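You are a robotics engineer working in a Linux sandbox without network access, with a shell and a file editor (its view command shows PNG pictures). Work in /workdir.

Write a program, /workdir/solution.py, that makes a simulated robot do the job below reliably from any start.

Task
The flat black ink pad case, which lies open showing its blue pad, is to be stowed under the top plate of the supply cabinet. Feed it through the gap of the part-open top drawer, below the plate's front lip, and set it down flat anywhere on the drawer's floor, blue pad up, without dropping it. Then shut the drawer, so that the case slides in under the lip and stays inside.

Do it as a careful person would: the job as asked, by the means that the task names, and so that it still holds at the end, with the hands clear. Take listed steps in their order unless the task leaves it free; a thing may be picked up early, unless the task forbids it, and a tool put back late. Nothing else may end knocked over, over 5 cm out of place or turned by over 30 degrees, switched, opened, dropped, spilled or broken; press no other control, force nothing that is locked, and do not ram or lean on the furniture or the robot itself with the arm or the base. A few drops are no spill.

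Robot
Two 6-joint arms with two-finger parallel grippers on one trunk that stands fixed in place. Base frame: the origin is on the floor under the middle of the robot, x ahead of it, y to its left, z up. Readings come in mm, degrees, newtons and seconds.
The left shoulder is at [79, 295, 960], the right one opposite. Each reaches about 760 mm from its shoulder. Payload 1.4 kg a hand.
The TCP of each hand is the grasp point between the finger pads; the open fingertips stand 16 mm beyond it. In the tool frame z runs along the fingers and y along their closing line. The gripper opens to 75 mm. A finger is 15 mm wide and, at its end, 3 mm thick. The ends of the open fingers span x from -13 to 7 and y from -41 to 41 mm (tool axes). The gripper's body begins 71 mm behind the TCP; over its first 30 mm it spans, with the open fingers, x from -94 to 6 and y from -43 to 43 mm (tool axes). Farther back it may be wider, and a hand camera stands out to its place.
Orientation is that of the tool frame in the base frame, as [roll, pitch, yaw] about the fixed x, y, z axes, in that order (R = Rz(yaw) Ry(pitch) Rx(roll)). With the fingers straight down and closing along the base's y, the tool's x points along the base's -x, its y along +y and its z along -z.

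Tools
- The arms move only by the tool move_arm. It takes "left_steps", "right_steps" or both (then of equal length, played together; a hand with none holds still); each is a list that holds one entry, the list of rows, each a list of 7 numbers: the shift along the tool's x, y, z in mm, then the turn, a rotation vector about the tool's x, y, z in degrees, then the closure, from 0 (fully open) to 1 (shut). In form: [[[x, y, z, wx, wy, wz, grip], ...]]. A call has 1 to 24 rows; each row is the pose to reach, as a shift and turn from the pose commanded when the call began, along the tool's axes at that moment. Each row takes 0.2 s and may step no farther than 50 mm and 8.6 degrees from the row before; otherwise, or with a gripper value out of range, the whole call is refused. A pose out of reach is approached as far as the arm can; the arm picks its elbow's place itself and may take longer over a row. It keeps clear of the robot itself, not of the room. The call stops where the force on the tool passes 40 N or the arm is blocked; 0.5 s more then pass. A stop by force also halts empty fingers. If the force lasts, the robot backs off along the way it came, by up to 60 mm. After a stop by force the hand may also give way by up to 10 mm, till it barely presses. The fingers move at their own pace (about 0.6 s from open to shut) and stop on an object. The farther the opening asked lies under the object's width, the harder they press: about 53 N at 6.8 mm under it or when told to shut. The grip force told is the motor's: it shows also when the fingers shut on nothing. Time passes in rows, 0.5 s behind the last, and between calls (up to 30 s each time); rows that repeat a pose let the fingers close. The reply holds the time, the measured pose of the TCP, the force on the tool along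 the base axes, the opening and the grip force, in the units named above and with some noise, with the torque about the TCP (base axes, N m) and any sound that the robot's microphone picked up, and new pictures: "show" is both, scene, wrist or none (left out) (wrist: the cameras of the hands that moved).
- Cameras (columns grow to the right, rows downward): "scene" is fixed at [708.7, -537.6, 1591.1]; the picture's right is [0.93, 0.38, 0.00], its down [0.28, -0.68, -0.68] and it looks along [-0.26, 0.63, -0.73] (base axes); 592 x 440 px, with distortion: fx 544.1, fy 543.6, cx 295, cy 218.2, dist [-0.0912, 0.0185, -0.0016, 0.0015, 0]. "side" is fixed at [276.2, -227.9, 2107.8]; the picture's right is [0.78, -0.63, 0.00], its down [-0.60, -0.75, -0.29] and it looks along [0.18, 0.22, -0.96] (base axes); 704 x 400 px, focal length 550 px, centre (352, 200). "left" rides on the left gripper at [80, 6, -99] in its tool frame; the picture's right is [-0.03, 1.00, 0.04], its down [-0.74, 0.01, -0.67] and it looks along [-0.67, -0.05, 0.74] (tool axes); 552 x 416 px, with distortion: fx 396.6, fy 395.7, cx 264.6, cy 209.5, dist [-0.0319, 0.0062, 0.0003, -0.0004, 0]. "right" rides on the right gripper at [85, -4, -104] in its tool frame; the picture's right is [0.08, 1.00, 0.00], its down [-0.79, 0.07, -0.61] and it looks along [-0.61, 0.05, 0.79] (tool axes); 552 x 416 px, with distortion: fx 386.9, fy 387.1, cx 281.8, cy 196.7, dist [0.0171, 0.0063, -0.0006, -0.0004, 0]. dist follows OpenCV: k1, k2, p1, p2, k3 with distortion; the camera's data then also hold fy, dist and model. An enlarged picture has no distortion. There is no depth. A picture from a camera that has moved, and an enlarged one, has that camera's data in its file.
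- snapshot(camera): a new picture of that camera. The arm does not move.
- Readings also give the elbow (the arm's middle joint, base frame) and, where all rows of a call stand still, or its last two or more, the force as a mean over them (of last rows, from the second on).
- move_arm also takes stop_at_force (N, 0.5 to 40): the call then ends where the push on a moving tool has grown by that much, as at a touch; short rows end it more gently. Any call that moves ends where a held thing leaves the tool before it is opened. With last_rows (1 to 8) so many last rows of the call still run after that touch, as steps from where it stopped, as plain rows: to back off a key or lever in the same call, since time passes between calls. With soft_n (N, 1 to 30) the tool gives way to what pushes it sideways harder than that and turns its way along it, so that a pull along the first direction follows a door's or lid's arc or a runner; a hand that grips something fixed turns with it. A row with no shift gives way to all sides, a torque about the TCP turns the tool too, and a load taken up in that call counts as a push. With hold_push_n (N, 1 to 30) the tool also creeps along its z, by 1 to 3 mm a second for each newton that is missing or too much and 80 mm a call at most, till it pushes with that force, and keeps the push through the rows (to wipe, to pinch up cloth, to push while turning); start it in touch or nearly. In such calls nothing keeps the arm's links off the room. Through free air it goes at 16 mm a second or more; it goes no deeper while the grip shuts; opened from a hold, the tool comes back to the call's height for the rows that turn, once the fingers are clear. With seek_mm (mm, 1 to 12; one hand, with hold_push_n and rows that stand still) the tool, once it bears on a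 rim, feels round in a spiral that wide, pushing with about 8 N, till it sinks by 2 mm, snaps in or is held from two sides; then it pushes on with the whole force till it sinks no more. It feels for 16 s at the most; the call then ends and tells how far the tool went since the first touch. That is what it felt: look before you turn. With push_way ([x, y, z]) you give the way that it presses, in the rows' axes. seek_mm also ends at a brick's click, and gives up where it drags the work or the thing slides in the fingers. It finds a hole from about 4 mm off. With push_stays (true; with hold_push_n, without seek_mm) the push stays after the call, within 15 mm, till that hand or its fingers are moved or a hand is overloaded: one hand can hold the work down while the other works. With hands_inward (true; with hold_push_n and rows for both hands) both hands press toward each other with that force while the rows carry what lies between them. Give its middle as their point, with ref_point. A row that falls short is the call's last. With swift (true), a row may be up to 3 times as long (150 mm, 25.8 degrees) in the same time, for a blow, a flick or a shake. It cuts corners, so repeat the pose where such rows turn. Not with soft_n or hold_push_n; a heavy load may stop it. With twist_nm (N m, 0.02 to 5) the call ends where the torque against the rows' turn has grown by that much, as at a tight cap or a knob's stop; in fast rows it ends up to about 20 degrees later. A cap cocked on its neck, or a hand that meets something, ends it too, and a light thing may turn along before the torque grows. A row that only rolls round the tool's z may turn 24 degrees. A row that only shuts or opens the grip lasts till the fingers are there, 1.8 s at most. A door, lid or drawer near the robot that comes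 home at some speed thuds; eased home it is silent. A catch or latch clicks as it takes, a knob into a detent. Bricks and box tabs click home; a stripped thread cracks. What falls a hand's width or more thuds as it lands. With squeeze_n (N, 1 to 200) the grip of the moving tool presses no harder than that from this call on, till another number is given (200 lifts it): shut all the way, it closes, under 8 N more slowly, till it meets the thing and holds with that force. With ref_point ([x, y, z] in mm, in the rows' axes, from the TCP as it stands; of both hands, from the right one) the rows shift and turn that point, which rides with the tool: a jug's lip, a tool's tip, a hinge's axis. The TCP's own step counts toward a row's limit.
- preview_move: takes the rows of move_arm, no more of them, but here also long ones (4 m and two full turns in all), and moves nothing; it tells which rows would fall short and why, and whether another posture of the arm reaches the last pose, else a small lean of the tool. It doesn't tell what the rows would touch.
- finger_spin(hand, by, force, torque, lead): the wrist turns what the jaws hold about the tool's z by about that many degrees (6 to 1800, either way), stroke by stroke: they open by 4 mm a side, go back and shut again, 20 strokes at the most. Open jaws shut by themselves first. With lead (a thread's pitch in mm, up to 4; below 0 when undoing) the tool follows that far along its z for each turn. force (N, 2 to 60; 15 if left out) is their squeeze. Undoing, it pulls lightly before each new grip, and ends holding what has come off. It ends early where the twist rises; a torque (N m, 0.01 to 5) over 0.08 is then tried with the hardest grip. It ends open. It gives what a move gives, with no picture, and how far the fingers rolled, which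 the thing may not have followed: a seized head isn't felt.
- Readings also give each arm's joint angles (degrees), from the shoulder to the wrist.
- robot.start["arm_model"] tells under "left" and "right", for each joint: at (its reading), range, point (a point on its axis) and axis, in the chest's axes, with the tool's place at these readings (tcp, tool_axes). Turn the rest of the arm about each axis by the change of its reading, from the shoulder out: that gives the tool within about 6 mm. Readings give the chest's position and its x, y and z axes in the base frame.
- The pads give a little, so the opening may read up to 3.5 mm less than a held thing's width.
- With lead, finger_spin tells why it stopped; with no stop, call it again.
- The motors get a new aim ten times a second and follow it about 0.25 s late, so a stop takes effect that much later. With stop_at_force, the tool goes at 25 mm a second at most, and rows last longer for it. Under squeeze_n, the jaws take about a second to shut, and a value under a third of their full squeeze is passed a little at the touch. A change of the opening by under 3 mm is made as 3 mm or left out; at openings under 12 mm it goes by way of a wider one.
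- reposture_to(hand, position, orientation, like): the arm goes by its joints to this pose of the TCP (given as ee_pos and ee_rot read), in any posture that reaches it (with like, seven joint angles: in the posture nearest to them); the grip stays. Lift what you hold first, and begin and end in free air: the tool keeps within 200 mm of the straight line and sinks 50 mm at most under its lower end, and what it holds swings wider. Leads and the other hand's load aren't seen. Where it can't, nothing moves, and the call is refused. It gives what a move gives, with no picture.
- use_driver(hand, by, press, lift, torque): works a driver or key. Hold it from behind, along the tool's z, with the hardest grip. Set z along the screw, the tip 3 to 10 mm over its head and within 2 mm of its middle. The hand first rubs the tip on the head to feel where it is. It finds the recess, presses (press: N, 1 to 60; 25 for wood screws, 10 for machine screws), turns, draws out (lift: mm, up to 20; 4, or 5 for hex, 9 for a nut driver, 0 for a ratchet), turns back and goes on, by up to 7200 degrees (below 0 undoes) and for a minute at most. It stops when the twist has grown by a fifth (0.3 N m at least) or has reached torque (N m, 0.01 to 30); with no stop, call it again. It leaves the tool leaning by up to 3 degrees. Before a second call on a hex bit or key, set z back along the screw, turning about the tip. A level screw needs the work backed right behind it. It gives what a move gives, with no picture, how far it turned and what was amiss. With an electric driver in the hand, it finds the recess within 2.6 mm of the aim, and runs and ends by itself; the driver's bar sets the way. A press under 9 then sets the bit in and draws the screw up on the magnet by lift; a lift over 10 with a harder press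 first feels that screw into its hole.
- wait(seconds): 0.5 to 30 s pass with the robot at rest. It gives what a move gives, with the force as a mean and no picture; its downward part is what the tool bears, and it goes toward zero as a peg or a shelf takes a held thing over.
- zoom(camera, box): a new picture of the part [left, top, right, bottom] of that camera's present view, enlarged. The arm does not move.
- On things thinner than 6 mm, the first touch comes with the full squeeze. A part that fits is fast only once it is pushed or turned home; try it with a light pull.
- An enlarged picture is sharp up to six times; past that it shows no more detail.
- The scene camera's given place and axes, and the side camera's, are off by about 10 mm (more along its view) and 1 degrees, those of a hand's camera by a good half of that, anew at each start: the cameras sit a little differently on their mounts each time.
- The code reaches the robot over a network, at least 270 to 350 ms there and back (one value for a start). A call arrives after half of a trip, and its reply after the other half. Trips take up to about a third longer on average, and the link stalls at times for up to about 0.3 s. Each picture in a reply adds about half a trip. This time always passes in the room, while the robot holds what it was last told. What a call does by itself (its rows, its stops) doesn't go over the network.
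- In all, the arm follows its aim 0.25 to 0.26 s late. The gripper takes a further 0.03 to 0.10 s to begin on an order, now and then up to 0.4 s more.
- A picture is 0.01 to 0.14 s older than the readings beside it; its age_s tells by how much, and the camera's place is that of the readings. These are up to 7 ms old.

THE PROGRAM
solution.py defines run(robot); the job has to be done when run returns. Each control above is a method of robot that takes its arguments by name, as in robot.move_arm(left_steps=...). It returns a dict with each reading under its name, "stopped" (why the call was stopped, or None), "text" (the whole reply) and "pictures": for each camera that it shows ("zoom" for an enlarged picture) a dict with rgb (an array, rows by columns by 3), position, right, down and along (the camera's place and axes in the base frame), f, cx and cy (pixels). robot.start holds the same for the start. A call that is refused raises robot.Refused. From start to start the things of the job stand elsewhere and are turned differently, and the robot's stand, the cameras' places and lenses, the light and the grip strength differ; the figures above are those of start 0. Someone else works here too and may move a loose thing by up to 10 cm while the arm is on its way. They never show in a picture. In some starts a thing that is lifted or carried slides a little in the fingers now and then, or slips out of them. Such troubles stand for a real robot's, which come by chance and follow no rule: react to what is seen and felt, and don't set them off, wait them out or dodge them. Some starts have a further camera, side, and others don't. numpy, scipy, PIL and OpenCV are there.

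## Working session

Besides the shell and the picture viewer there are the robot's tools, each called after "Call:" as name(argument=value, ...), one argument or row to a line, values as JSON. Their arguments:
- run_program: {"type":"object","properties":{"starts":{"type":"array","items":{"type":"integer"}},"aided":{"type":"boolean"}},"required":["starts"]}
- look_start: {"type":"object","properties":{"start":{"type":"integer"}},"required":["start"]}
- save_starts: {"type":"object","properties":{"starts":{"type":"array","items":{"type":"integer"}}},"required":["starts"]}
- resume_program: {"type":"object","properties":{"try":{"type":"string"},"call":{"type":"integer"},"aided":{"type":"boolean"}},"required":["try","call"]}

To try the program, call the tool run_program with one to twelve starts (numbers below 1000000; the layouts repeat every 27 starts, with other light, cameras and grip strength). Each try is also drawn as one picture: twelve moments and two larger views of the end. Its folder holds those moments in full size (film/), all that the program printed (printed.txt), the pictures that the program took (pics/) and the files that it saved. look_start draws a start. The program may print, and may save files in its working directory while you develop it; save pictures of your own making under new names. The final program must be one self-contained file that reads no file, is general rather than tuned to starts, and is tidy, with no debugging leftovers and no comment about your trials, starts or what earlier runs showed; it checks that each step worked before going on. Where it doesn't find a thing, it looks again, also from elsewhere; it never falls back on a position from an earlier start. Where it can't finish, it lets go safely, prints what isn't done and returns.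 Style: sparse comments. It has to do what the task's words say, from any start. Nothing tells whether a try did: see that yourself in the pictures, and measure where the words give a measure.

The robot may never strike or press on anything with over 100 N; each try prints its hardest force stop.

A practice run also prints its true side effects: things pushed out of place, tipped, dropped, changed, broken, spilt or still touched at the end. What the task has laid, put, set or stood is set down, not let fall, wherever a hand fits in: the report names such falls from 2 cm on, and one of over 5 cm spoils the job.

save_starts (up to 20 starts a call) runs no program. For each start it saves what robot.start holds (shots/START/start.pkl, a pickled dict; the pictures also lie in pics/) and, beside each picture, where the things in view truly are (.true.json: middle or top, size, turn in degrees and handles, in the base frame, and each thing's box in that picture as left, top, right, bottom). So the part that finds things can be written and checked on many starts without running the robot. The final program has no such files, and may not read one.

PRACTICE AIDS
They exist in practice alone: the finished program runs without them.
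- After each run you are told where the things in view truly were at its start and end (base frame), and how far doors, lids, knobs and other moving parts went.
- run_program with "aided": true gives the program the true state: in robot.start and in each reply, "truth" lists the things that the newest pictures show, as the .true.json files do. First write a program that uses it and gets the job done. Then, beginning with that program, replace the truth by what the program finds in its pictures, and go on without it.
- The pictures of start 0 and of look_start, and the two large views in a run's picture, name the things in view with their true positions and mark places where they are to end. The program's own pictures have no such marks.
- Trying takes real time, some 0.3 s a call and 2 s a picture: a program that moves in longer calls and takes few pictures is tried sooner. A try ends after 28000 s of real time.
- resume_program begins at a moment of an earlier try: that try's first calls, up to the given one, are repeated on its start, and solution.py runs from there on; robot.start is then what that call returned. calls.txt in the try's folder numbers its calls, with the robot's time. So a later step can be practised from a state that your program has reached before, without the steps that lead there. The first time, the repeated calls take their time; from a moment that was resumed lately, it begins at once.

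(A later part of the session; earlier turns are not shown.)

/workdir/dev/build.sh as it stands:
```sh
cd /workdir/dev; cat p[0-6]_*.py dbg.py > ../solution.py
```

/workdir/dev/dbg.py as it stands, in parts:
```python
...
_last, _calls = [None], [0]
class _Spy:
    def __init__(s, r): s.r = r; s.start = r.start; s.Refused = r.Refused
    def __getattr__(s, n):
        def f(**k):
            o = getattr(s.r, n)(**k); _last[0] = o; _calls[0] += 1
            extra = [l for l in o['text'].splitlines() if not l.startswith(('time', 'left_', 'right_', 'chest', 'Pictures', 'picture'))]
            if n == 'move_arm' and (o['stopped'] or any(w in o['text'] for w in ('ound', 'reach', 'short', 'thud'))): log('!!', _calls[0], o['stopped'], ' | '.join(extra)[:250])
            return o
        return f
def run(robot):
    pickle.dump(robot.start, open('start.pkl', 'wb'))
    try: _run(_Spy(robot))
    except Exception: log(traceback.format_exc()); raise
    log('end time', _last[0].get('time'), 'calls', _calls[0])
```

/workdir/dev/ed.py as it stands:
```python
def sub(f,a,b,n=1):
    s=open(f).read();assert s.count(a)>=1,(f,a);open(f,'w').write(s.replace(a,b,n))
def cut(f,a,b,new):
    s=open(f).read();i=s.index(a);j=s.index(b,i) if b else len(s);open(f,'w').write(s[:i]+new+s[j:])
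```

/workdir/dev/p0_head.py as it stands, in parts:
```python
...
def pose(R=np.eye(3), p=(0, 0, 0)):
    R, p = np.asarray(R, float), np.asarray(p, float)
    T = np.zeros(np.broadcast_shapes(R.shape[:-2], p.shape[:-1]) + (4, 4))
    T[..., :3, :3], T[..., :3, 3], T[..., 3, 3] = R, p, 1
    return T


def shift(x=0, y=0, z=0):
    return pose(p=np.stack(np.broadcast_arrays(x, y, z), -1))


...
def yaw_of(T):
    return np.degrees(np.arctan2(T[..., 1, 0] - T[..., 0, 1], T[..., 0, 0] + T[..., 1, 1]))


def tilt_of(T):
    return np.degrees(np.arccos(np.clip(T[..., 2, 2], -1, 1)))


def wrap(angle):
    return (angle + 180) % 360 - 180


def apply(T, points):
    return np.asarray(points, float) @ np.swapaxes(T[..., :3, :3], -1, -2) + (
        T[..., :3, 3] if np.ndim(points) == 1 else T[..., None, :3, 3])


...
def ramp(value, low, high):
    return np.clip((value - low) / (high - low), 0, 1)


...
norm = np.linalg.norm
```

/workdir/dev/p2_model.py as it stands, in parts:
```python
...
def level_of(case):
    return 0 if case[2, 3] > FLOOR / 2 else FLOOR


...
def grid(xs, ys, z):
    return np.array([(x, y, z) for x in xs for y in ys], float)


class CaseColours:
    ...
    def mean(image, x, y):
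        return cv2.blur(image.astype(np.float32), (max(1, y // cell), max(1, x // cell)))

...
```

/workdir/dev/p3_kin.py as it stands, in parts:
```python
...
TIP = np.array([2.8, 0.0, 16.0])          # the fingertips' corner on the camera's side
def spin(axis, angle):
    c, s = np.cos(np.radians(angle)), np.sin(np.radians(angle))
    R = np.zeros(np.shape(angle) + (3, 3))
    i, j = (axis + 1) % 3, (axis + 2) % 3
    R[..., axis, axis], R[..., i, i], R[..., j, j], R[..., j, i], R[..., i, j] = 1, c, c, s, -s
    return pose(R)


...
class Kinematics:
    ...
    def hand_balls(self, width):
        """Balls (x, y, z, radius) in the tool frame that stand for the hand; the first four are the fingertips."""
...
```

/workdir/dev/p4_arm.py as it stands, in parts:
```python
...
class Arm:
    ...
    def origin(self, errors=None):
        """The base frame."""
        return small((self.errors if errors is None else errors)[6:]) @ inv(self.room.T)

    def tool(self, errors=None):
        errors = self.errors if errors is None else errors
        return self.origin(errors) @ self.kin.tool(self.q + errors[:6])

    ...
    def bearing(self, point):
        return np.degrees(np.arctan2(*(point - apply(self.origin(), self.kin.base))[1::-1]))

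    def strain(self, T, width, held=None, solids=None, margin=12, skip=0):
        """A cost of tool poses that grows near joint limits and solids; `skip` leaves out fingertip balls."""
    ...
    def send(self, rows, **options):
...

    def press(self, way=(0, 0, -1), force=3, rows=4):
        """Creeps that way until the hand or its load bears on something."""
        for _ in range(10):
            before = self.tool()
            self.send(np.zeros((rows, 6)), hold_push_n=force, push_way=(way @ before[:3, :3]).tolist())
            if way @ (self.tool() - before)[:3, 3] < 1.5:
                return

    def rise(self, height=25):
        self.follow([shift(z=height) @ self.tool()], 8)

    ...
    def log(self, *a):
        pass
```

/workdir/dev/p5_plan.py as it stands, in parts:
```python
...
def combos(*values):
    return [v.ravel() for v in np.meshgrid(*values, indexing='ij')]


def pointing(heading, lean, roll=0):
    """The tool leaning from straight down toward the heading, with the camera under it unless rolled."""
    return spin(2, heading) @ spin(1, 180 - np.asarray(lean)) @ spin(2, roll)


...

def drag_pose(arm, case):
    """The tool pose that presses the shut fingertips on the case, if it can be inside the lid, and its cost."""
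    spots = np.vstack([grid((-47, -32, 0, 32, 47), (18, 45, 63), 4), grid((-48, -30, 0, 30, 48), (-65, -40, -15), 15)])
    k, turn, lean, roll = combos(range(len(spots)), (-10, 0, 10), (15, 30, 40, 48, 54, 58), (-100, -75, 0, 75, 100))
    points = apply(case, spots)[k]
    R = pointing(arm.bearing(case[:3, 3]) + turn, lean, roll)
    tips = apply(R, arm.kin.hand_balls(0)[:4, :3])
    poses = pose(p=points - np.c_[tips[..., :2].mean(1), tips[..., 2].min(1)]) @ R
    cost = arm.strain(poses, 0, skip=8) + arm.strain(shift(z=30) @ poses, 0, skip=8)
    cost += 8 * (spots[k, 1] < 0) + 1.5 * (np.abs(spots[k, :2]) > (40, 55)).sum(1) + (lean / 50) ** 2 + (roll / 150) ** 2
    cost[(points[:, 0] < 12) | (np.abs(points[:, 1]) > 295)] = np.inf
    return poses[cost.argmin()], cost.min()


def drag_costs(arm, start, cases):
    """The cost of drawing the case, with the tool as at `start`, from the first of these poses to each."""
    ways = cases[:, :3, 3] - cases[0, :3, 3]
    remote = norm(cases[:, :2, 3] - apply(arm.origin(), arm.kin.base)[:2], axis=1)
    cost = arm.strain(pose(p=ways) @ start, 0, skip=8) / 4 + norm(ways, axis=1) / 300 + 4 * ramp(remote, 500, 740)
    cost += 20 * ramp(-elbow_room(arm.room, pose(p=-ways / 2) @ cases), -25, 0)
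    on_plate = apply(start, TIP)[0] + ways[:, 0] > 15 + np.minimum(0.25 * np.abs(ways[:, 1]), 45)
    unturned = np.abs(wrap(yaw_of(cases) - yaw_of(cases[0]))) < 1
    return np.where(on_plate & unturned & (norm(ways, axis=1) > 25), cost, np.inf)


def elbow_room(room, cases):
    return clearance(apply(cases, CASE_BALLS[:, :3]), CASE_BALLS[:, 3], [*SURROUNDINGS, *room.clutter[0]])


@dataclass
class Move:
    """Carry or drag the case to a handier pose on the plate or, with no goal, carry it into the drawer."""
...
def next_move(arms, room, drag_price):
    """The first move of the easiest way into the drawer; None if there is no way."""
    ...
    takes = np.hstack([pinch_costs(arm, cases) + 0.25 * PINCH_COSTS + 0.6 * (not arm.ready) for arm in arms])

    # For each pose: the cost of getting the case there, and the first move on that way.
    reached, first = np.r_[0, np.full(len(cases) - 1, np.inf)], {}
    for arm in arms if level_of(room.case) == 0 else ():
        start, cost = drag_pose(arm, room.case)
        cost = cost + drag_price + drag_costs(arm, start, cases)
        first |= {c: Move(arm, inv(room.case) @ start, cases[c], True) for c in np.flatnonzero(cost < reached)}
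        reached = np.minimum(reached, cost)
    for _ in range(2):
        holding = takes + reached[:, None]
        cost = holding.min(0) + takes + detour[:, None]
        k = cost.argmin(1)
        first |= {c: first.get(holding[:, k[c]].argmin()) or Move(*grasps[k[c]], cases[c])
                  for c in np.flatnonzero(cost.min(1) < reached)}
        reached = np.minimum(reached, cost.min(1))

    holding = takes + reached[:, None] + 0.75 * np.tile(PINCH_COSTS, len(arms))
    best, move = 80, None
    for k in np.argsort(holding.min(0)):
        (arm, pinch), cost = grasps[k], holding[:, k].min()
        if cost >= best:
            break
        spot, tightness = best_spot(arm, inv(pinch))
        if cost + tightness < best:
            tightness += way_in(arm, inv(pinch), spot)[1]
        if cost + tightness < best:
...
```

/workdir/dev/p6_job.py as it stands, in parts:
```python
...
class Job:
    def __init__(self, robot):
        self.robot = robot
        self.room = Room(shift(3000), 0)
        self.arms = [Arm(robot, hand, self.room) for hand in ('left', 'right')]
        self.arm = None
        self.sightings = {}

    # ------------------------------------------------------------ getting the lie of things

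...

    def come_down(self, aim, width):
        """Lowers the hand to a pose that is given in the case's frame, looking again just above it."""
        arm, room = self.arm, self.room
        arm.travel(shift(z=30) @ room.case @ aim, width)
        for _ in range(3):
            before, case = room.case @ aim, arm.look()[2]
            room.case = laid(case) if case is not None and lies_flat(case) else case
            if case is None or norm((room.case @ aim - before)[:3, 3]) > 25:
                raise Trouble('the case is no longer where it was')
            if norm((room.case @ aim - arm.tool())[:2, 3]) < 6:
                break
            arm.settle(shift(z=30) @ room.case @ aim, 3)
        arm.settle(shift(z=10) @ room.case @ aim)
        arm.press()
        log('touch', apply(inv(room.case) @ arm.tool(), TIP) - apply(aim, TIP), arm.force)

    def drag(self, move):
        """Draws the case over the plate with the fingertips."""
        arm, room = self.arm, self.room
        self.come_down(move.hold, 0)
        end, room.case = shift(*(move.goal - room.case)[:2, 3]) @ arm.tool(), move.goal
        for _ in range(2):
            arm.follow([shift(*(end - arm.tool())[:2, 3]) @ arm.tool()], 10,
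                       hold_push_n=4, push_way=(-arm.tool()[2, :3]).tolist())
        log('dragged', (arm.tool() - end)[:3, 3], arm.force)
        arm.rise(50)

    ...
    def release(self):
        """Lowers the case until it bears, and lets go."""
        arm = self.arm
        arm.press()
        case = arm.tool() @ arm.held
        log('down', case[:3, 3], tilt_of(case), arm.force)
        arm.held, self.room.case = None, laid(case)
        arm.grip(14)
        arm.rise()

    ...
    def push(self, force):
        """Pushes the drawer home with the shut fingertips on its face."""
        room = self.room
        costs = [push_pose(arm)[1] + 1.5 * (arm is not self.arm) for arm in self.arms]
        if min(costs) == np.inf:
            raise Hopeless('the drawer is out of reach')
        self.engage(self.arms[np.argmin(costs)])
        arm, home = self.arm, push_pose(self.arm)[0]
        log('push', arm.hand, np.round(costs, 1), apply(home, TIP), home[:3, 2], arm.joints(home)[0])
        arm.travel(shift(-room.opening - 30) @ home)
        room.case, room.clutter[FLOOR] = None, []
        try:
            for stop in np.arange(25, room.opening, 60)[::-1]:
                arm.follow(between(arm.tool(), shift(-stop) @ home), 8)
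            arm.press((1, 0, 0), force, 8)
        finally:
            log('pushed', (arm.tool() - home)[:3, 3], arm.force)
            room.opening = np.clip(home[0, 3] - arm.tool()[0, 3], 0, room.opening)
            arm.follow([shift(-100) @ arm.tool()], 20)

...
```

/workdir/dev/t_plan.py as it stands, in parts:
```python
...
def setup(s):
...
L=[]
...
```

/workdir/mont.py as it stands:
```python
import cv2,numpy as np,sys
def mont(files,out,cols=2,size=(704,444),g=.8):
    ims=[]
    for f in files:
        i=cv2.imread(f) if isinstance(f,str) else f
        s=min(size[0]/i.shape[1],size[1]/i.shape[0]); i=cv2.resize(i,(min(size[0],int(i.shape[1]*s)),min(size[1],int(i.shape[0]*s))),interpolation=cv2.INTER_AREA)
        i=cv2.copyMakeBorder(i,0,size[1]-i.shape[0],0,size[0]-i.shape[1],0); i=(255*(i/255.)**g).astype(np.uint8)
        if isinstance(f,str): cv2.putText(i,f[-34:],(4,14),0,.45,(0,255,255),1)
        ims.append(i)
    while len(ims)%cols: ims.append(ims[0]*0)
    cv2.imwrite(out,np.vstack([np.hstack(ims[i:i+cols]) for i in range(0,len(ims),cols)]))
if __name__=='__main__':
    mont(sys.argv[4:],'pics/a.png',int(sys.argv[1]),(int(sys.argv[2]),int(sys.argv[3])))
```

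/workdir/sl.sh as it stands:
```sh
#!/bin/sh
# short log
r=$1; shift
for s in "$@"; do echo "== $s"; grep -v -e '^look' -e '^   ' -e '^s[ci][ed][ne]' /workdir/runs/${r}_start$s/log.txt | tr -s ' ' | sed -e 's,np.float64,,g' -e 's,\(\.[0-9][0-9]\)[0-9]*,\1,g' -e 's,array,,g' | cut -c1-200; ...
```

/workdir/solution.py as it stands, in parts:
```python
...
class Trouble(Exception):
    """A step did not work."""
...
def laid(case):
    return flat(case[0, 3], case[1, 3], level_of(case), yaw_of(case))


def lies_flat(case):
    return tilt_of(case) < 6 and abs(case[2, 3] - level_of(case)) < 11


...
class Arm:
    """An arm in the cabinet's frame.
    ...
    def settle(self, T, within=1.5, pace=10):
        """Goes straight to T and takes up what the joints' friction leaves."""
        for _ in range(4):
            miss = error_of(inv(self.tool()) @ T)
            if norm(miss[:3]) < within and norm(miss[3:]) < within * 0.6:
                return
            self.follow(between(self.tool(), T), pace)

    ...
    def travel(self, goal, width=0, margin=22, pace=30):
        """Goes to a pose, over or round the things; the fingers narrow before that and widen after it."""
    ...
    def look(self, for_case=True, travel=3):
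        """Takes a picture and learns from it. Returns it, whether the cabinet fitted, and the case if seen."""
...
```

```bash
cd /workdir/dev && cp p5_plan.py old/p5_c4.py && cp p6_job.py old/p6_c4.py && cp p4_arm.py old/p4_c4.py && python3 - <<'E'
from ed import *
cut('p5_plan.py','def drag_pose','def elbow_room','''def drag_pose(arm, case):
    """The tool pose that presses the shut fingertips on the case, if it can be inside the lid, and its cost."""
    spots = np.vstack([grid((-47, -32, 0, 32, 47), (12, 28, 45, 63), 4),
                       grid((-47, -30, 0, 30, 47), (-63, -40, -12), 15)])
    k, turn, lean, roll = combos(range(len(spots)), (-14, -7, 0, 7, 14), (15, 30, 40, 48, 54, 58, 62, 67, 73, 80),
                                 (-105, -90, -75, 0, 75, 90, 105))
    points = apply(case, spots)[k]
    R = pointing(arm.bearing(case[:3, 3]) + turn, lean, roll)
    tips = apply(R, arm.kin.hand_balls(0)[:4, :3])
    poses = pose(p=points - np.c_[tips[..., :2].mean(1), tips[..., 2].min(1)]) @ R
    cost = arm.strain(poses, 0, skip=8) + arm.strain(shift(z=30) @ poses, 0, skip=8)
    cost += 8 * (spots[k, 1] < 0) + 1.5 * (np.abs(spots[k, :2]) > (40, 55)).sum(1) + (np.abs(spots[k, 1]) < 20)
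    cost += (lean / 50) ** 2 + 3 * ramp(lean, 58, 70) + (roll / 150) ** 2
    cost[(points[:, 0] < 12) | (np.abs(points[:, 1]) > 295)] = np.inf
    return poses[cost.argmin()], cost.min()


def drag_costs(arm, start, cases):
    """The cost of drawing the case, with the tool as at `start`, from the first of these poses to each."""
    ways = cases[:, :3, 3] - cases[0, :3, 3]
    remote = norm(cases[:, :2, 3] - apply(arm.origin(), arm.kin.base)[:2], axis=1)
    cost = arm.strain(pose(p=ways) @ start, 0, skip=8) / 4 + norm(ways, axis=1) / 300 + 4 * ramp(remote, 500, 740)
    cost += 20 * ramp(-elbow_room(arm.room, pose(p=-ways / 2) @ cases), -25, 0)
    weight = apply(cases, (0, -20, 0))
    on_plate = ((apply(start, TIP)[0] + ways[:, 0] > 15 + np.minimum(0.25 * np.abs(ways[:, 1]), 45))
                & (weight[:, 0] > 58) & (np.abs(weight[:, 1]) < 220))
    unturned = np.abs(wrap(yaw_of(cases) - yaw_of(cases[0]))) < 1
    return np.where(on_plate & unturned & (norm(ways, axis=1) > 25), cost, np.inf)


''')
E
sh build.sh; time python3 t_plan.py "[63,86,38,21,48,89,40,94,41,19,50,97]" 0
```

```text
63 yaw-46 o156 d813 t0 80
86 yaw-95 o220 d806 t0 19.7 right drag [48.  12.   4.2] 80 (array([  90., -220.]), -133)
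38 yaw-87 o206 d777 t0 9.4 right drag [-33.4  39.5   8.2] 58 (array([ 120., -174.]), 98)
21 yaw-89 o212 d749 t1 5.7 right drag [-35.6  40.6   5.6] 54 (array([ 90., -82.]), 122)
48 yaw-89 o218 d749 t1 5.7 right drag [-35.6  40.6   5.6] 54 (array([ 90., -82.]), 122)
89 yaw-91 o185 d731 t0 7.8 right drag [-32.9  39.3   5.5] 48 (array([120., -82.]), 83)
40 yaw6 o185 d725 t0 11.8 left drag [-35.4  32.5   5.7] 58 (array([  90., -174.]), -12)
94 yaw6 o185 d725 t0 11.7 left drag [-35.4  32.5   5.7] 58 (array([  90., -174.]), -12)
41 yaw-45 o220 d687 t1 8.1 left  [-28.   70.5   2. ] 60 (array([  62., -220.]), -20)
19 yaw3 o175 d684 t1 12.5 right  [-54.  24.   2.] 60 (array([62., 10.]), 112)
50 yaw46 o185 d644 t1 8.5 left  [-28.   70.5   2. ] 41 (array([120., 148.]), 1)
97 yaw49 o185 d654 t0 5.2 left  [-54.  48.   2.] 41 None [-78.   0.] 1.1 0.9 tilt15
[ 7.3  8.9 12.  19. ] 0
real	0m5.406s
user	0m9.468s
sys	0m0.455s
```

```bash
cd /workdir/dev && cat > x_far.py <<'E'
from t_plan import *
room,arms=setup(63);arm=arms[1]
st,c=drag_pose(arm,room.case);print(c,apply(st,TIP),180-tilt_of(st))
x, y = combos((62, 90, 120), np.arange(-220, 241, 46))
cases=np.concatenate([[room.case],shift(x,y)@spin(2,yaw_of(room.case))])
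print(drag_costs(arm,st,cases)[1:].reshape(3,-1))
print(apply(arm.origin(),arm.kin.base),apply(arms[0].origin(),arms[0].kin.base))
for k in (1,5,9,12,16,20):
    room.case=cases[k];next_move(arms,room,2);print(cases[k][:2,3],L[-1])
E
python3 x_far.py
```

```text
15.133017774211853 [ 39.6 175.8   4.2] 80.0
[[inf inf inf inf inf inf inf inf inf inf inf]
 [inf inf inf inf inf inf inf 4.6 4.5 inf inf]
 [inf inf inf inf inf inf inf inf inf inf inf]]
[-348.2 -488.7   65.8] [-781.4  -73.6   65.8]
[  62. -220.] ('plan', np.float64(3.5), 'right', '', array([-54.,  24.,   2.]), 12, None)
[ 62. -36.] ('plan', np.float64(5.1), 'right', '', array([ 0. , 70.5,  2. ]), 41, None)
[ 62. 148.] ('plan', np.float64(15.3), 'right', 'drag', array([-29.4,  23. ,   8.2]), 58, (array([120., -82.]), 45))
[  90. -220.] ('plan', np.float64(3.7), 'right', '', array([ 0. , 70.5,  2. ]), 21, None)
[ 90. -36.] ('plan', np.float64(5.3), 'right', '', array([-28. ,  70.5,   2. ]), 41, None)
[ 90. 148.] ('plan', np.float64(19.4), 'right', 'drag', array([-44.6,  22.9,   8.2]), 58, (array([90., 56.]), 45))
```

```bash
cd /workdir/dev && python3 - <<'E'
from ed import *
sub('p5_plan.py','4 * ramp(remote, 500, 740)','5 * ramp(remote, 500, 800)')
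sub('p5_plan.py','''        reached = np.minimum(reached, cost)
    for _ in range(2):''','''        reached = np.minimum(reached, cost)
    nearer = first[min(first, key=reached.__getitem__)] if first and takes[0].min() > 30 else None
    for _ in range(2):''')
sub('p5_plan.py','best, move = 80, None','best, move = 80, nearer')
E
sh build.sh; time python3 t_plan.py "[63,86,39]" 0
```

```text
63 yaw-46 o156 d813 t0 80 right drag [-48.   11.9   4.2] 80 (array([ 90., 102.]), 45)
86 yaw-95 o220 d806 t0 19.7 right drag [48.  12.   4.2] 80 (array([  90., -220.]), -133)
39 yaw-47 o164 d910 t0 80
[49.9 80.  80.  80. ] 0
real	0m1.511s
user	0m1.936s
sys	0m0.235s
```

Call:
run_program(
  starts=[63,86],
)

```text
start 63: the program ran to its end; ended at 273 s after 133 calls; force stops 0; side effects: none; picture: runs/025_start63/film.png
truly, at the start (base frame, mm): ink pad middle [856.0, -133.0, 902.0], turned -1.0 degrees; top supply cabinet drawer middle [697.0, -259.0, 775.0], slid to 155.9 (shut 0.0, open 475.0)
truly, at the end (base frame, mm): ink pad middle [856.0, -133.0, 902.0], turned -1.0 degrees; top supply cabinet drawer middle [697.0, -259.0, 775.0], slid to 155.9 (shut 0.0, open 475.0); wall-side short flap middle [-28.0, 552.0, 1240.0], turned to 100.0 degrees (shut 0.0, open 100.0)
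truly, parts that move: top supply cabinet drawer slides from 0 (shut) to 475 (open) mm: 155.9 at the start, 155.9 to 155.9 on the way, 155.9 at the end; wall-side short flap turns from 0 (shut) to 100 (open) degrees: 100 at the start, 100 to 100 on the way, 100 at the end; second supply cabinet drawer slides from 0 (shut) to 475 (open) mm: 0 at the start, 0 to 0 on the way, 0 at the end
Trying again: the case is no longer where it was.
Trying again: the case is no longer where it was.
Trying again: the case is no longer where it was.
Trying again: the case is no longer where it was.
Trying again: the case is no longer where it was.
Trying again: the case is no longer where it was.
Trying again: the case is no longer where it was.
Trying again: the case is no longer where it was.
Trying again: the case is no longer where it was.
Trying again: the case is no longer where it was.
Trying again: the case is no longer where it was.
Trying again: the case is no longer where it was.
Trying again: the case is no longer where it was.
Trying again: the case is no longer where it was.
Trying again: the case is no longer where it was.
Trying again: the case is no longer where it was.
The case is not stowed and the drawer is not shut: too many attempts failed.

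start 86: the program ran to its end; ended at 122 s after 52 calls; force stops 0; side effects: none; picture: runs/025_start86/film.png
truly, at the start (base frame, mm): ink pad middle [711.0, -776.0, 913.0], turned 132.0 degrees; top supply cabinet drawer inside top [469.0, -729.0, 768.0], turned 176.0 degrees; top supply cabinet drawer middle [474.0, -663.0, 786.0], slid to 220.2 (shut 0.0, open 475.0)
truly, at the end (base frame, mm): ink pad middle [710.0, -776.0, 914.0], turned 132.0 degrees; top supply cabinet drawer inside top [469.0, -729.0, 768.0], turned 176.0 degrees; top supply cabinet drawer middle [474.0, -663.0, 786.0], slid to 220.2 (shut 0.0, open 475.0); wrapped notebook pack middle [297.0, 632.0, 948.0], turned -1.0 degrees; wall-side short flap middle [589.0, 355.0, 1251.0], turned to 100.0 degrees (shut 0.0, open 100.0); packing carton middle [605.0, 568.0, 1044.0], turned -94.0 degrees
truly, parts that move: top supply cabinet drawer slides from 0 (shut) to 475 (open) mm: 220.2 at the start, 220.2 to 220.2 on the way, 220.2 at the end; wall-side short flap turns from 0 (shut) to 100 (open) degrees: 100 at the start, 100 to 100 on the way, 100 at the end; second supply cabinet drawer slides from 0 (shut) to 475 (open) mm: 0 at the start, 0 to 0 on the way, 0 at the end
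The case is not stowed and the drawer is not shut: the arms cannot reach the case and a free place for it.
```

```bash
cd /workdir && head -40 runs/025_start63/log.txt | cut -c1-170; echo; cut -c1-170 runs/025_start86/log.txt | tail -n +8; python3 mont.py 3 480 360 runs/025_start63/look0[1-3].jpg runs/025_start86/look0[1-3].jpg
```

```text
scene True 391 157.8
side True 424 155.9
   case 1.44 1.0 [220, 94]
   case 1.32 1.0 [186, 74, -24]
look 0 call 7
   cabinet [169 143] [175 144] [0.1 6.8 2.1 0.9 0.3 0.2 1.4] 0.3 
look 1 call 9
   case 1.44 0.99 [153, 46, 48, 177]
   cabinet [101  97] [102 102] [-0.1 -0.5  0.2  0.  -0.1 -0.2  0.6] 0.3 
seen [ 81.3 202.9   1. ] 46.08 tilt 0.46
plan 80 right drag [-48.   11.8   4.2] 80 (array([ 90., 102.]), 46)
look 2 call 12
   case -1.01 0.1 [-48]
   cabinet [74  0] [93  0] [ 1.4  1.1  1.8  0.4 -0.2  0.1  0. ] 0.4 
TROUBLE the case is no longer where it was
   case 1.04 1.0 [161, 67]
   case 1.06 1.0 [150, 42, -25, -88]
look 3 call 17
   case 1.39 0.99 [143, 44, 167]
   cabinet [97 99] [ 99 104] [ 1.1 -2.7 -0.7 -0.2  0.1 -0.2 -0.2] 3.6 
seen [ 82.5 202.8   0.9] 45.83 tilt 0.43
plan 80 right drag [-48.   11.8   4.2] 80 (array([ 90., 102.]), 46)
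look 4 call 20
   case -0.77 0.1 [-34]
   cabinet [37  0] [45  0] [-0.1  0.2  1.3  0.3 -0.1  0.2  0. ] 1.0 
TROUBLE the case is no longer where it was
   case 1.13 0.99 [169, 73, -8]
   case 1.07 1.0 [156, 22, -26, -90]
look 5 call 25
   case 1.38 0.98 [140, 41, 14, 164]
   cabinet [104  96] [104 102] [-0.  -1.1 -0.6 -0.2  0.1 -0.1  0.1] 0.6 
seen [ 81.7 203.4   0.9] 45.9 tilt 0.33
plan 80 right drag [-48.   11.8   4.2] 80 (array([ 90., 102.]), 46)
look 6 call 28
   case -0.77 0.11 [-33]
   cabinet [37  0] [46  0] [-0.1  0.3  1.5  0.3 -0.1  0.1  0. ] 0.8 
TROUBLE the case is no longer where it was
   case 1.13 0.99 [170, 71]
   case 1.1 1.0 [159, 56, -24, -88]
look 7 call 33

   case 0.89 0.98 [112, 138]
   cabinet [81 54] [85 55] [ 4.2 -1.4  1.6 -0.1 -0.6  0.2 -0. ] 1.3 
seen [ 94.1 247.5  -0.3] -133.51 tilt 0.13
plan 80 right drag [44.7 -6.9 19.8] 73 (array([ 90., 102.]), -134)
look 2 call 12
   case 0.98 0.94 [116, 50, 12, 139]
   cabinet [0 0] [0 0] [0. 0. 0. 0. 0. 0. 0.] 0.0 
touch [-0.4  0.5  7.6] [-1.8 -2.7  1.8]
dragged [-3.9  3.  -8.2] [0.1 5.5 2.2]
look 3 call 23
   case 1.07 0.96 [115, -86]
   cabinet [75 28] [78 28] [ 1.9 -0.7  0.1 -0.  -0.  -0.   0. ] 0.3 
seen [ 94.4 249.   -0.9] -133.27 tilt 0.18
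plan 80 right drag [44.8 -6.8 19.8] 73 (array([ 90., 102.]), -133)
look 4 call 26
   case 0.95 0.96 [85, 24, 0, 141]
   cabinet [0 0] [0 0] [0. 0. 0. 0. 0. 0. 0.] 0.0 
touch [-0.3  0.3 10.2] [0.2 2.9 0.4]
dragged [ -1.5   1.  -12.1] [1.3 5.9 0.5]
look 5 call 37
   case 1.14 0.97 [120, 13, -87]
   cabinet [78 28] [78 28] [ 1.3  0.6 -0.1  0.  -0.1  0.1  0. ] 0.1 
seen [ 94.5 249.3  -1.1] -134.0 tilt 0.12
plan 80 right drag [44.7 -6.9 19.8] 73 (array([ 90., 102.]), -134)
look 6 call 40
   case 0.94 0.95 [114, 59, 138]
   cabinet [0 0] [0 0] [0. 0. 0. 0. 0. 0. 0.] 0.0 
touch [-0.1  1.5 13.8] [ 5.2  9.9 -0.6]
dragged [ -3.5   2.3 -13.3] [-0.2  4.7  0.7]
look 7 call 51
   case 1.03 0.69 [90, 6, -85]
   cabinet [77 25] [80 25] [ 1.   4.5  2.9  0.6 -0.5  0.5  0. ] 1.1 
seen [106.8 274.9  -9.2] -134.46 tilt 1.26
plan 80
end time 121.4 calls 52
```

View /workdir/pics/a.png

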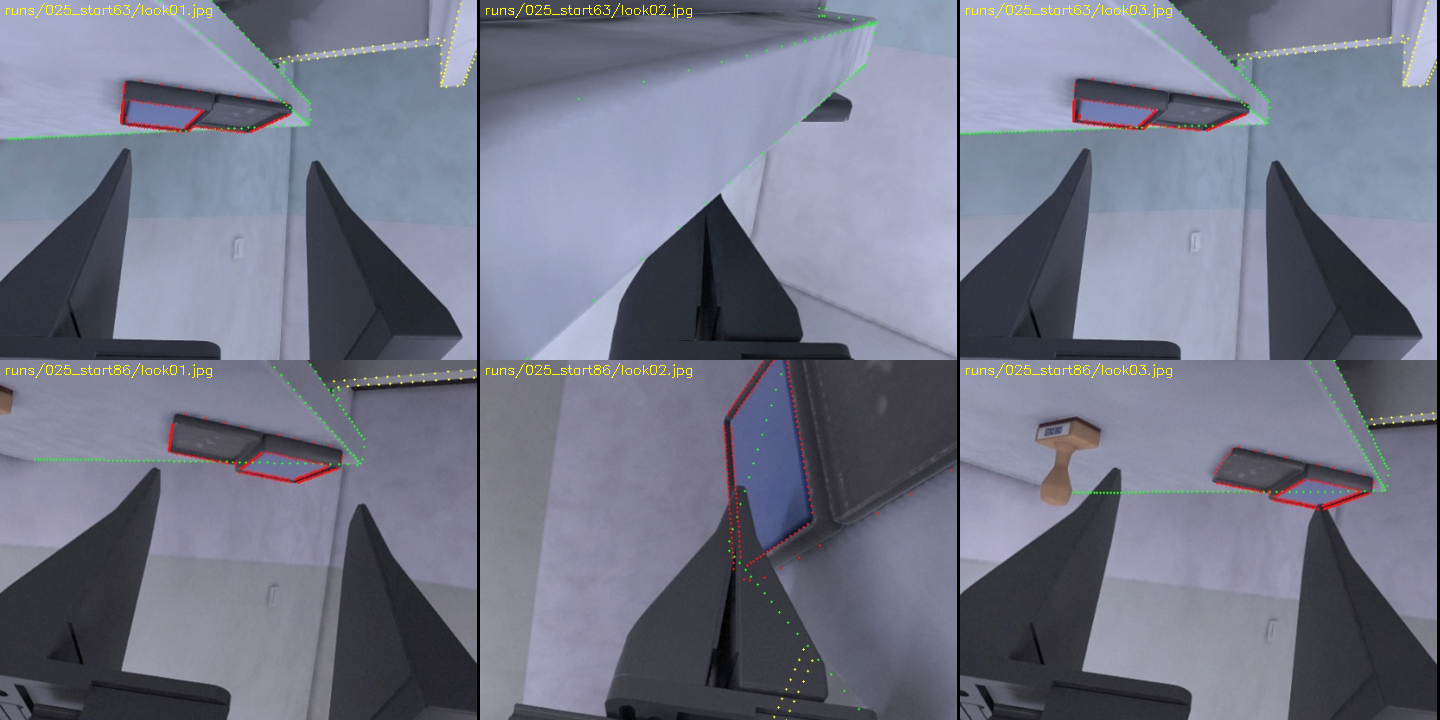

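```bash
cd /workdir && grep -h '^touch' runs/02[1-4]_start*/log.txt | tr -d '[]' | awk '{print $4}' | sort -n | tr '\n' ' '; echo; grep -h '^down' runs/02[1-4]_start*/log.txt | tr -d '[]' | awk '{print $4"/"$5}' | sort -n | tr '\n' ' '
cd dev; python3 - <<'E'
from ed import *
cut('p4_arm.py','    def press(','    def rise(','''    def press(self, due=0, way=(0, 0, -1), force=3, rows=4):
        """Creeps that way until the hand or its load bears on something.

        A halt well before `due` mm may be only the joints' friction, so it has to last.
        """
        start, halts = self.tool(), 0
        for _ in range(12):
            before = self.tool()
            self.send(np.zeros((rows, 6)), hold_push_n=force, push_way=(way @ before[:3, :3]).tolist())
            halts = halts + 1 if way @ (self.tool() - before)[:3, 3] < 1.5 else 0
            if halts > 2 * (way @ (self.tool() - start)[:3, 3] < due - 5):
                return

''')
sub('p6_job.py','''        arm.press()
        log('touch\'''','''        arm.press((arm.tool() - room.case @ aim)[2, 3])
        log('touch\'''')
sub('p6_job.py','''        arm.press()
        case = arm.tool() @ arm.held
''','''        case = arm.tool() @ arm.held
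        arm.press(case[2, 3] - level_of(case))
        case = arm.tool() @ arm.held
''')
sub('p6_job.py','arm.press((1, 0, 0), force, 8)','arm.press(way=(1, 0, 0), force=force, rows=8)')
sub('p6_job.py','''        self.come_down(move.hold, 0)
''','''        self.come_down(move.hold, 0)
        arm.press(force=4)
''')
sub('p5_plan.py','cost[(points[:, 0] < 12) | (np.abs(points[:, 1]) > 295)] = np.inf','cost[(points[:, 0] < 12) | (np.abs(points[:, 1]) > 295) | ((poses @ arm.kin.camera)[:, 2, 3] < 10)] = np.inf')
E
sh build.sh; time python3 t_plan.py "[63,86]" 0
```

```text
-4.1 -2.6 -2.2 -1.1 -0.6 -0.5 -0.3 0. 0.4 0.5 0.6 0.8 0.9 1. 1. 1.3 1.3 1.4 1.9 2.1 2.2 2.3 2.3 2.5 2.6 2.7 2.9 3. 3. 3.1 3.1 3.3 3.5 3.7 3.8 3.9 3.9 4. 4. 4. 4. 4.1 4.2 4.2 4.2 4.2 4.3 4.4 4.5 4.5 4.5 4.5 4.5 4.6 4.6 4.7 4.8 4.9 4.9 5.4 5.4 5.7 5.9 6.6 10. 11.7 
-136.7/0.76 -136.7/0.89 -136.2/0.88 -136.2/1.26 -136.2/2.06 -135.8/1.66 -135.7/1.28 -135.6/1.39 -135.5/0.92 -135.3/0.7 -135.3/0.98 -134.9/0.85 -134.9/1.33 -134.5/1.76 -134.5/2.25 -134.4/1.04 -134.1/0.43 -133.9/0.44 -133.7/0.41 -133.7/1.61 -133.7/1.96 -133.6/1.26 -133.3/0.81 -133.1/1.42 -132.7/2.37 -132.4/0.29 -132.4/0.93 -132.1/0.5 -132./0.85 -132./2.8 -131.7/1.55 -130.5/0.24 -129.8/0.11 -127.7/0.5 -0.5/0.71 0.5/2.67 0.6/2.03 1./0.66 2.2/0.81 2.4/0.28 2.9/1.03 3.3/0.92 4.4/2.13 5.1/2.97 5.8/0.67 8.3/1.24 63 yaw-46 o156 d813 t1 26.9 right drag [-46.9 -34.2  16.8] 67 (array([  90., -174.]), 45)
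86 yaw-95 o220 d806 t0 26.8 right drag [45.1 68.5  5.8] 62 (array([ 90., -82.]), -133)
[26.8 26.9 26.9 26.9] 0
real	0m1.316s
user	0m1.848s
sys	0m0.163s
```

Call:
run_program(
  starts=[63,86],
)

```text
start 63: the program ran to its end; ended at 282 s after 134 calls; force stops 0; side effects: none; picture: runs/026_start63/film.png
truly, at the start (base frame, mm): ink pad middle [856.0, -133.0, 902.0], turned -1.0 degrees; top supply cabinet drawer middle [697.0, -259.0, 775.0], slid to 155.9 (shut 0.0, open 475.0)
truly, at the end (base frame, mm): ink pad middle [726.0, -361.0, 764.0], turned -46.0 degrees; top supply cabinet drawer middle [805.0, -372.0, 775.0], slid to -0.0 (shut 0.0, open 475.0); wall-side short flap middle [-28.0, 552.0, 1240.0], turned to 100.0 degrees (shut 0.0, open 100.0)
truly, parts that move: top supply cabinet drawer slides from 0 (shut) to 475 (open) mm: 155.9 at the start, 0 to 155.9 on the way, -0 at the end; wall-side short flap turns from 0 (shut) to 100 (open) degrees: 100 at the start, 100 to 100 on the way, 100 at the end; second supply cabinet drawer slides from 0 (shut) to 475 (open) mm: 0 at the start, 0 to 0 on the way, 0 at the end; third supply cabinet drawer slides from 0 (shut) to 475 (open) mm: 0 at the start, 0 to 0 on the way, 0 at the end
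Trying again: the case is no longer where it was.

start 86: the program ran to its end; ended at 258 s after 126 calls; force stops 0; side effects: none; picture: runs/026_start86/film.png
truly, at the start (base frame, mm): ink pad middle [711.0, -776.0, 913.0], turned 132.0 degrees; top supply cabinet drawer inside top [469.0, -729.0, 768.0], turned 176.0 degrees; top supply cabinet drawer middle [474.0, -663.0, 786.0], slid to 220.2 (shut 0.0, open 475.0)
truly, at the end (base frame, mm): ink pad middle [439.0, -843.0, 776.0], turned 86.0 degrees; top supply cabinet drawer middle [458.0, -882.0, 786.0], slid to -0.0 (shut 0.0, open 475.0); wrapped notebook pack middle [297.0, 632.0, 948.0], turned -1.0 degrees; wall-side short flap middle [589.0, 355.0, 1251.0], turned to 100.0 degrees (shut 0.0, open 100.0); packing carton middle [605.0, 568.0, 1044.0], turned -94.0 degrees
truly, parts that move: top supply cabinet drawer slides from 0 (shut) to 475 (open) mm: 220.2 at the start, -0 to 220.2 on the way, -0 at the end; wall-side short flap turns from 0 (shut) to 100 (open) degrees: 100 at the start, 100 to 100 on the way, 100 at the end; second supply cabinet drawer slides from 0 (shut) to 475 (open) mm: 0 at the start, 0 to 0 on the way, 0 at the end; third supply cabinet drawer slides from 0 (shut) to 475 (open) mm: 0 at the start, 0 to 0 on the way, 0 at the end
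```

```bash
cd /workdir && sh sl.sh 026 63 86
```

```text
== 63
seen [ 81.4 203.4 0.8] 46.18 tilt 0.46
plan 26.4 right drag [-45.1 -68.5 16.8] 67 (([ 62., -174.]), 46)
touch [ 3.1 1. -1.1] [-2. -2. 2.1]
dragged [ 0.9 -10.8 -9.5] [0.4 3.3 7.2]
seen [ 86.4 150.1 -6.9] 43.07 tilt 0.72
plan 20.6 right drag [-44.4 23. 8.2] 58 (([90., 56.]), 43)
touch [4.9 0.7 4.5] [-1.4 -1.8 2.6]
dragged [ 1.3 -0.2 -1.6] [0.4 2.8 3.8]
seen [88.4 53.9 1.6] 45.17 tilt 0.11
plan 7.1 right [-28. 70.5 2. ] 60 (([ 90., -220.]), -15)
TROUBLE the case is no longer where it was
seen [88.3 53.5 2. ] 45.21 tilt 0.18
plan 7.1 right [-28. 70.5 2. ] 60 (([ 90., -220.]), -15)
touch [5.5 2.9 5.3] [-2.6 -5.8 2. ]
grip 1.8
down [ 95. -219.2 0.9] 2.47 [0.9 1.1 4.2]
seen [ 88.6 -209.5 -2.3] -14.53 tilt 0.76
plan 1.9 right [-54. 24. 2.] 21 None
touch [-0.7 -0. 2.9] [4.3 3.3 3.3]
grip 1.8
spot [ -55.2 -25. -134. ] 1.08 1.17 20.0
down [ -0.7 -52. -131.1] 0.17 [-3.9 -3.6 4.3]
seen [ -5.5 -47. -139.7] 0.39 tilt 0.75
push right [inf 0.2] [ 10.5 1.9 -61.8] [1. 0.3 0. ] [ 21.4 62.6 95.7 -68.6 52.3 0.8]
pushed [ 6.6 2. -2.9] [-12.2 -9.9 5.8]
opening 1.54
end time 281.9 calls 134
== 86
seen [ 94. 247.1 0. ] -133.61 tilt 0.25
plan 45.1 right drag [ 47.3 -17.6 16.9] 73 (([ 120., -220.]), -134)
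touch [-2.1 -0.5 -2.6] [0.6 1.7 3. ]
dragged [ 4.3 -3.4 -13.1] [ 0.9 -0.4 7. ]
seen [ 89.9 184.2 0.7] -123.44 tilt 0.21
plan 14.8 right drag [30.6 22.4 5.7] 58 (([ 90., -220.]), -123)
touch [-4.1 1.2 -1.3] [-0. 0.4 2.3]
dragged [ 4.6 -5. 0.1] [3. 2.2 6.2]
seen [ 107.7 -200.2 0.3] -152.83 tilt 0.42
plan 3.5 right [ 0. 70.5 2. ] 29 (([ 90., -220.]), -173)
touch [-3.5 -0.1 4.5] [2.9 1.5 5.6]
grip 2.0
down [ 91.2 -219.6 -0. ] 1.18 [4. 1.4 2.5]
seen [ 86.5 -219.3 -0.7] -173.1 tilt 1.23
plan 0.4 right [54. 24. 2.] 21 None
touch [ 0. -0.1 3.8] [3.2 1.3 5.5]
grip 2.0
spot [ -96.3 -50. -132.7] 0.03 0.34 0.0
down [ -40.6 -24.7 -129.2] 0.72 [-0.7 1.2 5.3]
seen [ -46.7 -21.7 -140. ] -178.76 tilt 2.21
push right [inf 0.5] [ 10.1 1. -63.5] [ 0.9 0.2 -0.4] [-24.8 51.8 90.4 -15.3 50.5 -36.7]
pushed [ 6. -4.7 14.7] [-10.5 -7.5 3.2]
opening -0.4
end time 257.4 calls 126
```

```bash
cd /workdir && grep -B4 -A12 TROUBLE runs/026_start63/log.txt | cut -c1-150; for f in runs/02[2-4]_start*/log.txt; do grep -e '^seen' -e TROUBLE $f | grep -B1 -A1 TROUBLE | tr '\n' ' ' | tr -s ' ' | sed "s,^,$f ," ; grep -q TROUBLE $f && echo; done
```

```text
   cabinet [129  34] [142  34] [ 0.4  1.6 -1.8  0.  -0.2  0.3  0. ] 1.5 
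look 9 call 55
   case 0.34 0.66 [78]
   cabinet [158  36] [181  36] [ 0.5 -0.   0.2  0.  -0.1  0.  -0. ] 0.3 
TROUBLE the case is no longer where it was
   case 0.53 1.0 [87, 29]
   case 0.56 1.0 [91, 39, -25, -89]
look 10 call 60
   case 1.56 0.94 [163, 56, -19, 189]
   cabinet [128  49] [128  49] [-0.5 -1.5 -1.4 -0.1  0.3 -0.2 -0. ] 1.1 
seen [88.3 53.5  2. ] 45.21 tilt 0.18
plan 7.1 right  [-28.   70.5   2. ] 60 (array([  90., -220.]), -15)
look 11 call 63
   case 0.27 0.94 [26, 14, 15, 99]
   cabinet [110   0] [112   0] [-1.   0.3 -1.3 -0.1 -0.1  0.   0. ] 0.9 
touch [5.5 2.9 5.3] [-2.6 -5.8  2. ]
grip 1.8
runs/022_start19/log.txt seen [ 82.6 202.9 -0.9] 62.37 tilt 0.57 TROUBLE the case is no longer where it was seen [ 83. 202.9 -1.2] 62.42 tilt 0.61 TROUBLE the case is no longer where it was seen [ 83.2 202.8 -1.4] 62.47 tilt 0.58 -- seen [ 69.2 104. -2.7] 79.68 tilt 0.69 TROUBLE the case is no longer where it was seen [ 67.8 104.2 -2.1] 79.62 tilt 0.72 
runs/022_start40/log.txt seen [ 94.7 185.8 -0.1] -11.96 tilt 0.07 TROUBLE the case is no longer where it was seen [136.3 132.8 -1.6] -11.61 tilt 0.32 
runs/022_start41/log.txt TROUBLE there is no free way for the arm TROUBLE there is no free way for the arm TROUBLE there is no free way for the arm TROUBLE there is no free way for the arm TROUBLE there is no free way for the arm TROUBLE there is no free way for the arm TROUBLE there is no free way for the arm TROUBLE there is no free way for the arm TROUBLE there is no free way for the arm TROUBLE there is no free way for the arm TROUBLE there is no free way for the arm TROUBLE there is no free way for the arm TROUBLE there is no free way for the arm TROUBLE there is no free way for the arm 
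runs/022_start97/log.txt seen [81.9 66.6 2.3] -11.52 tilt 0.56 TROUBLE the case is no longer where it was seen [126.9 132.6 2.2] -10.18 tilt 0.38 
runs/023_start7/log.txt seen [ 71.4 214.1 0.6] 14.68 tilt 0.79 TROUBLE the case is no longer where it was seen [128.4 138.8 -2.6] 14.21 tilt 1.25 
runs/023_start97/log.txt seen [81.9 67.3 2.4] -11.56 tilt 0.6 TROUBLE the case is no longer where it was seen [115.1 -24.1 -2.1] -11.02 tilt 0.67 
runs/024_start26/log.txt seen [ 89. 201.2 -1.5] -120.69 tilt 0.56 TROUBLE the case is no longer where it was seen [105.3 132.1 3.5] -121.59 tilt 1.04 
runs/024_start50/log.txt seen [110.4 95.2 -0.7] -39.06 tilt 0.42 TROUBLE the case is no longer where it was seen [205. 89.6 -1.3] -39.56 tilt 0.11 
runs/024_start72/log.txt seen [110.8 20. -1. ] -121.39 tilt 0.86 TROUBLE the case is no longer where it was seen [ 85. -46.8 1.3] -121.58 tilt 0.16 
runs/024_start89/log.txt seen [ 71.5 183.8 -0.9] 82.65 tilt 0.43 TROUBLE the case is no longer where it was seen [111.4 128.1 1.6] 81.7 tilt 0.82 
```

```bash
cd /workdir && python3 mont.py 2 552 416 runs/026_start63/look09.jpg runs/026_start63/look11.jpg
```

```text
(no output)
```

View /workdir/pics/a.png

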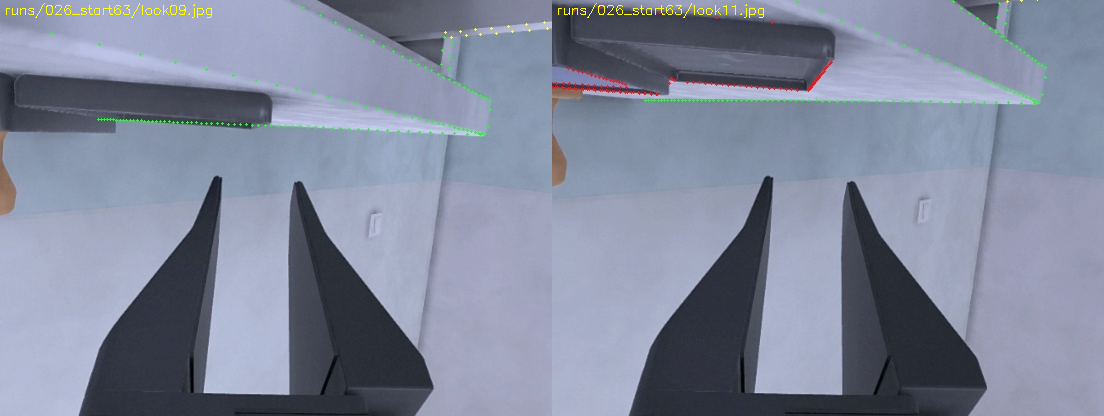

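```bash
cd /workdir/dev; python3 - <<'E'
from ed import *
cut('p6_job.py','    def come_down(','        arm.settle(shift(z=10)','''    def come_down(self, aim, width):
        """Lowers the hand to a pose that is given in the case's frame, looking again just above it."""
        arm, room = self.arm, self.room
        hover = shift(z=30) @ aim @ shift(z=-50 * ramp(-(aim @ arm.kin.camera)[2, 3], -12, 12))
        arm.travel(room.case @ hover, width)
        for _ in range(3):
            before, case = room.case, arm.look()[2]
            if case is None and any(norm((before - T)[:3, 3]) < 8 for T in self.overlooked):
                break
            room.case = laid(case) if case is not None and lies_flat(case) else case
            if case is None or norm(((room.case - before) @ aim)[:3, 3]) > 25:
                self.overlooked.append(before)
                raise Trouble('the case is not seen where it was')
            if norm((room.case @ hover - arm.tool())[:2, 3]) < 6:
                break
            arm.settle(room.case @ hover, 3)
''')
sub('p6_job.py','''        self.sightings = {}
''','''        self.sightings = {}
        self.overlooked = []        # where a look from close by has failed; if found there again, the case is there
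''')
sub('dbg.py','''            o = getattr(s.r, n)(**k);''','''            o = getattr(s.r, n)(**k)
            a = _arms.get('held')
            if SLIP and a is not None and a.held is not None and n == 'move_arm' and 'done' not in _arms:
                z = (a.tool() @ a.held)[2, 3]; mode = SLIP[int(s.start['pictures']['scene']['rgb'].sum()) % len(SLIP)]
                if (z > mode > 0) or (z < mode < 0):
                    log('INJECT', mode, (a.tool() @ a.held)[:3, 3]); _arms['done'] = 1
                    s.r.move_arm(**{a.hand + '_steps': [[[0] * 6 + [0.7]] * 2]})
                    o = s.r.move_arm(**{a.hand + '_steps': [[[0] * 6 + [1]] * 3]}, show='wrist')
            pass;''')
sub('dbg.py','''class _Spy:
    def __init__(s, r): s.r = r; s.start = r.start; s.Refused = r.Refused''','''SLIP, NOSIDE = (), False
_arms = {}
_rise = Arm.rise
def _dbg_rise(self, *a):
    _arms['held'] = self; return _rise(self, *a)
Arm.rise = _dbg_rise
class _Spy:
    def __init__(s, r):
        s.r = r; s.start = dict(r.start); s.Refused = r.Refused
        if NOSIDE: s.start['pictures'] = {k: v for k, v in r.start['pictures'].items() if k != 'side'}''')
E
sh build.sh; sed -i 's/^SLIP, NOSIDE = .*/SLIP, NOSIDE = (8, 28, -30, -75), True/' ../solution.py
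```

```text
(no output)
```

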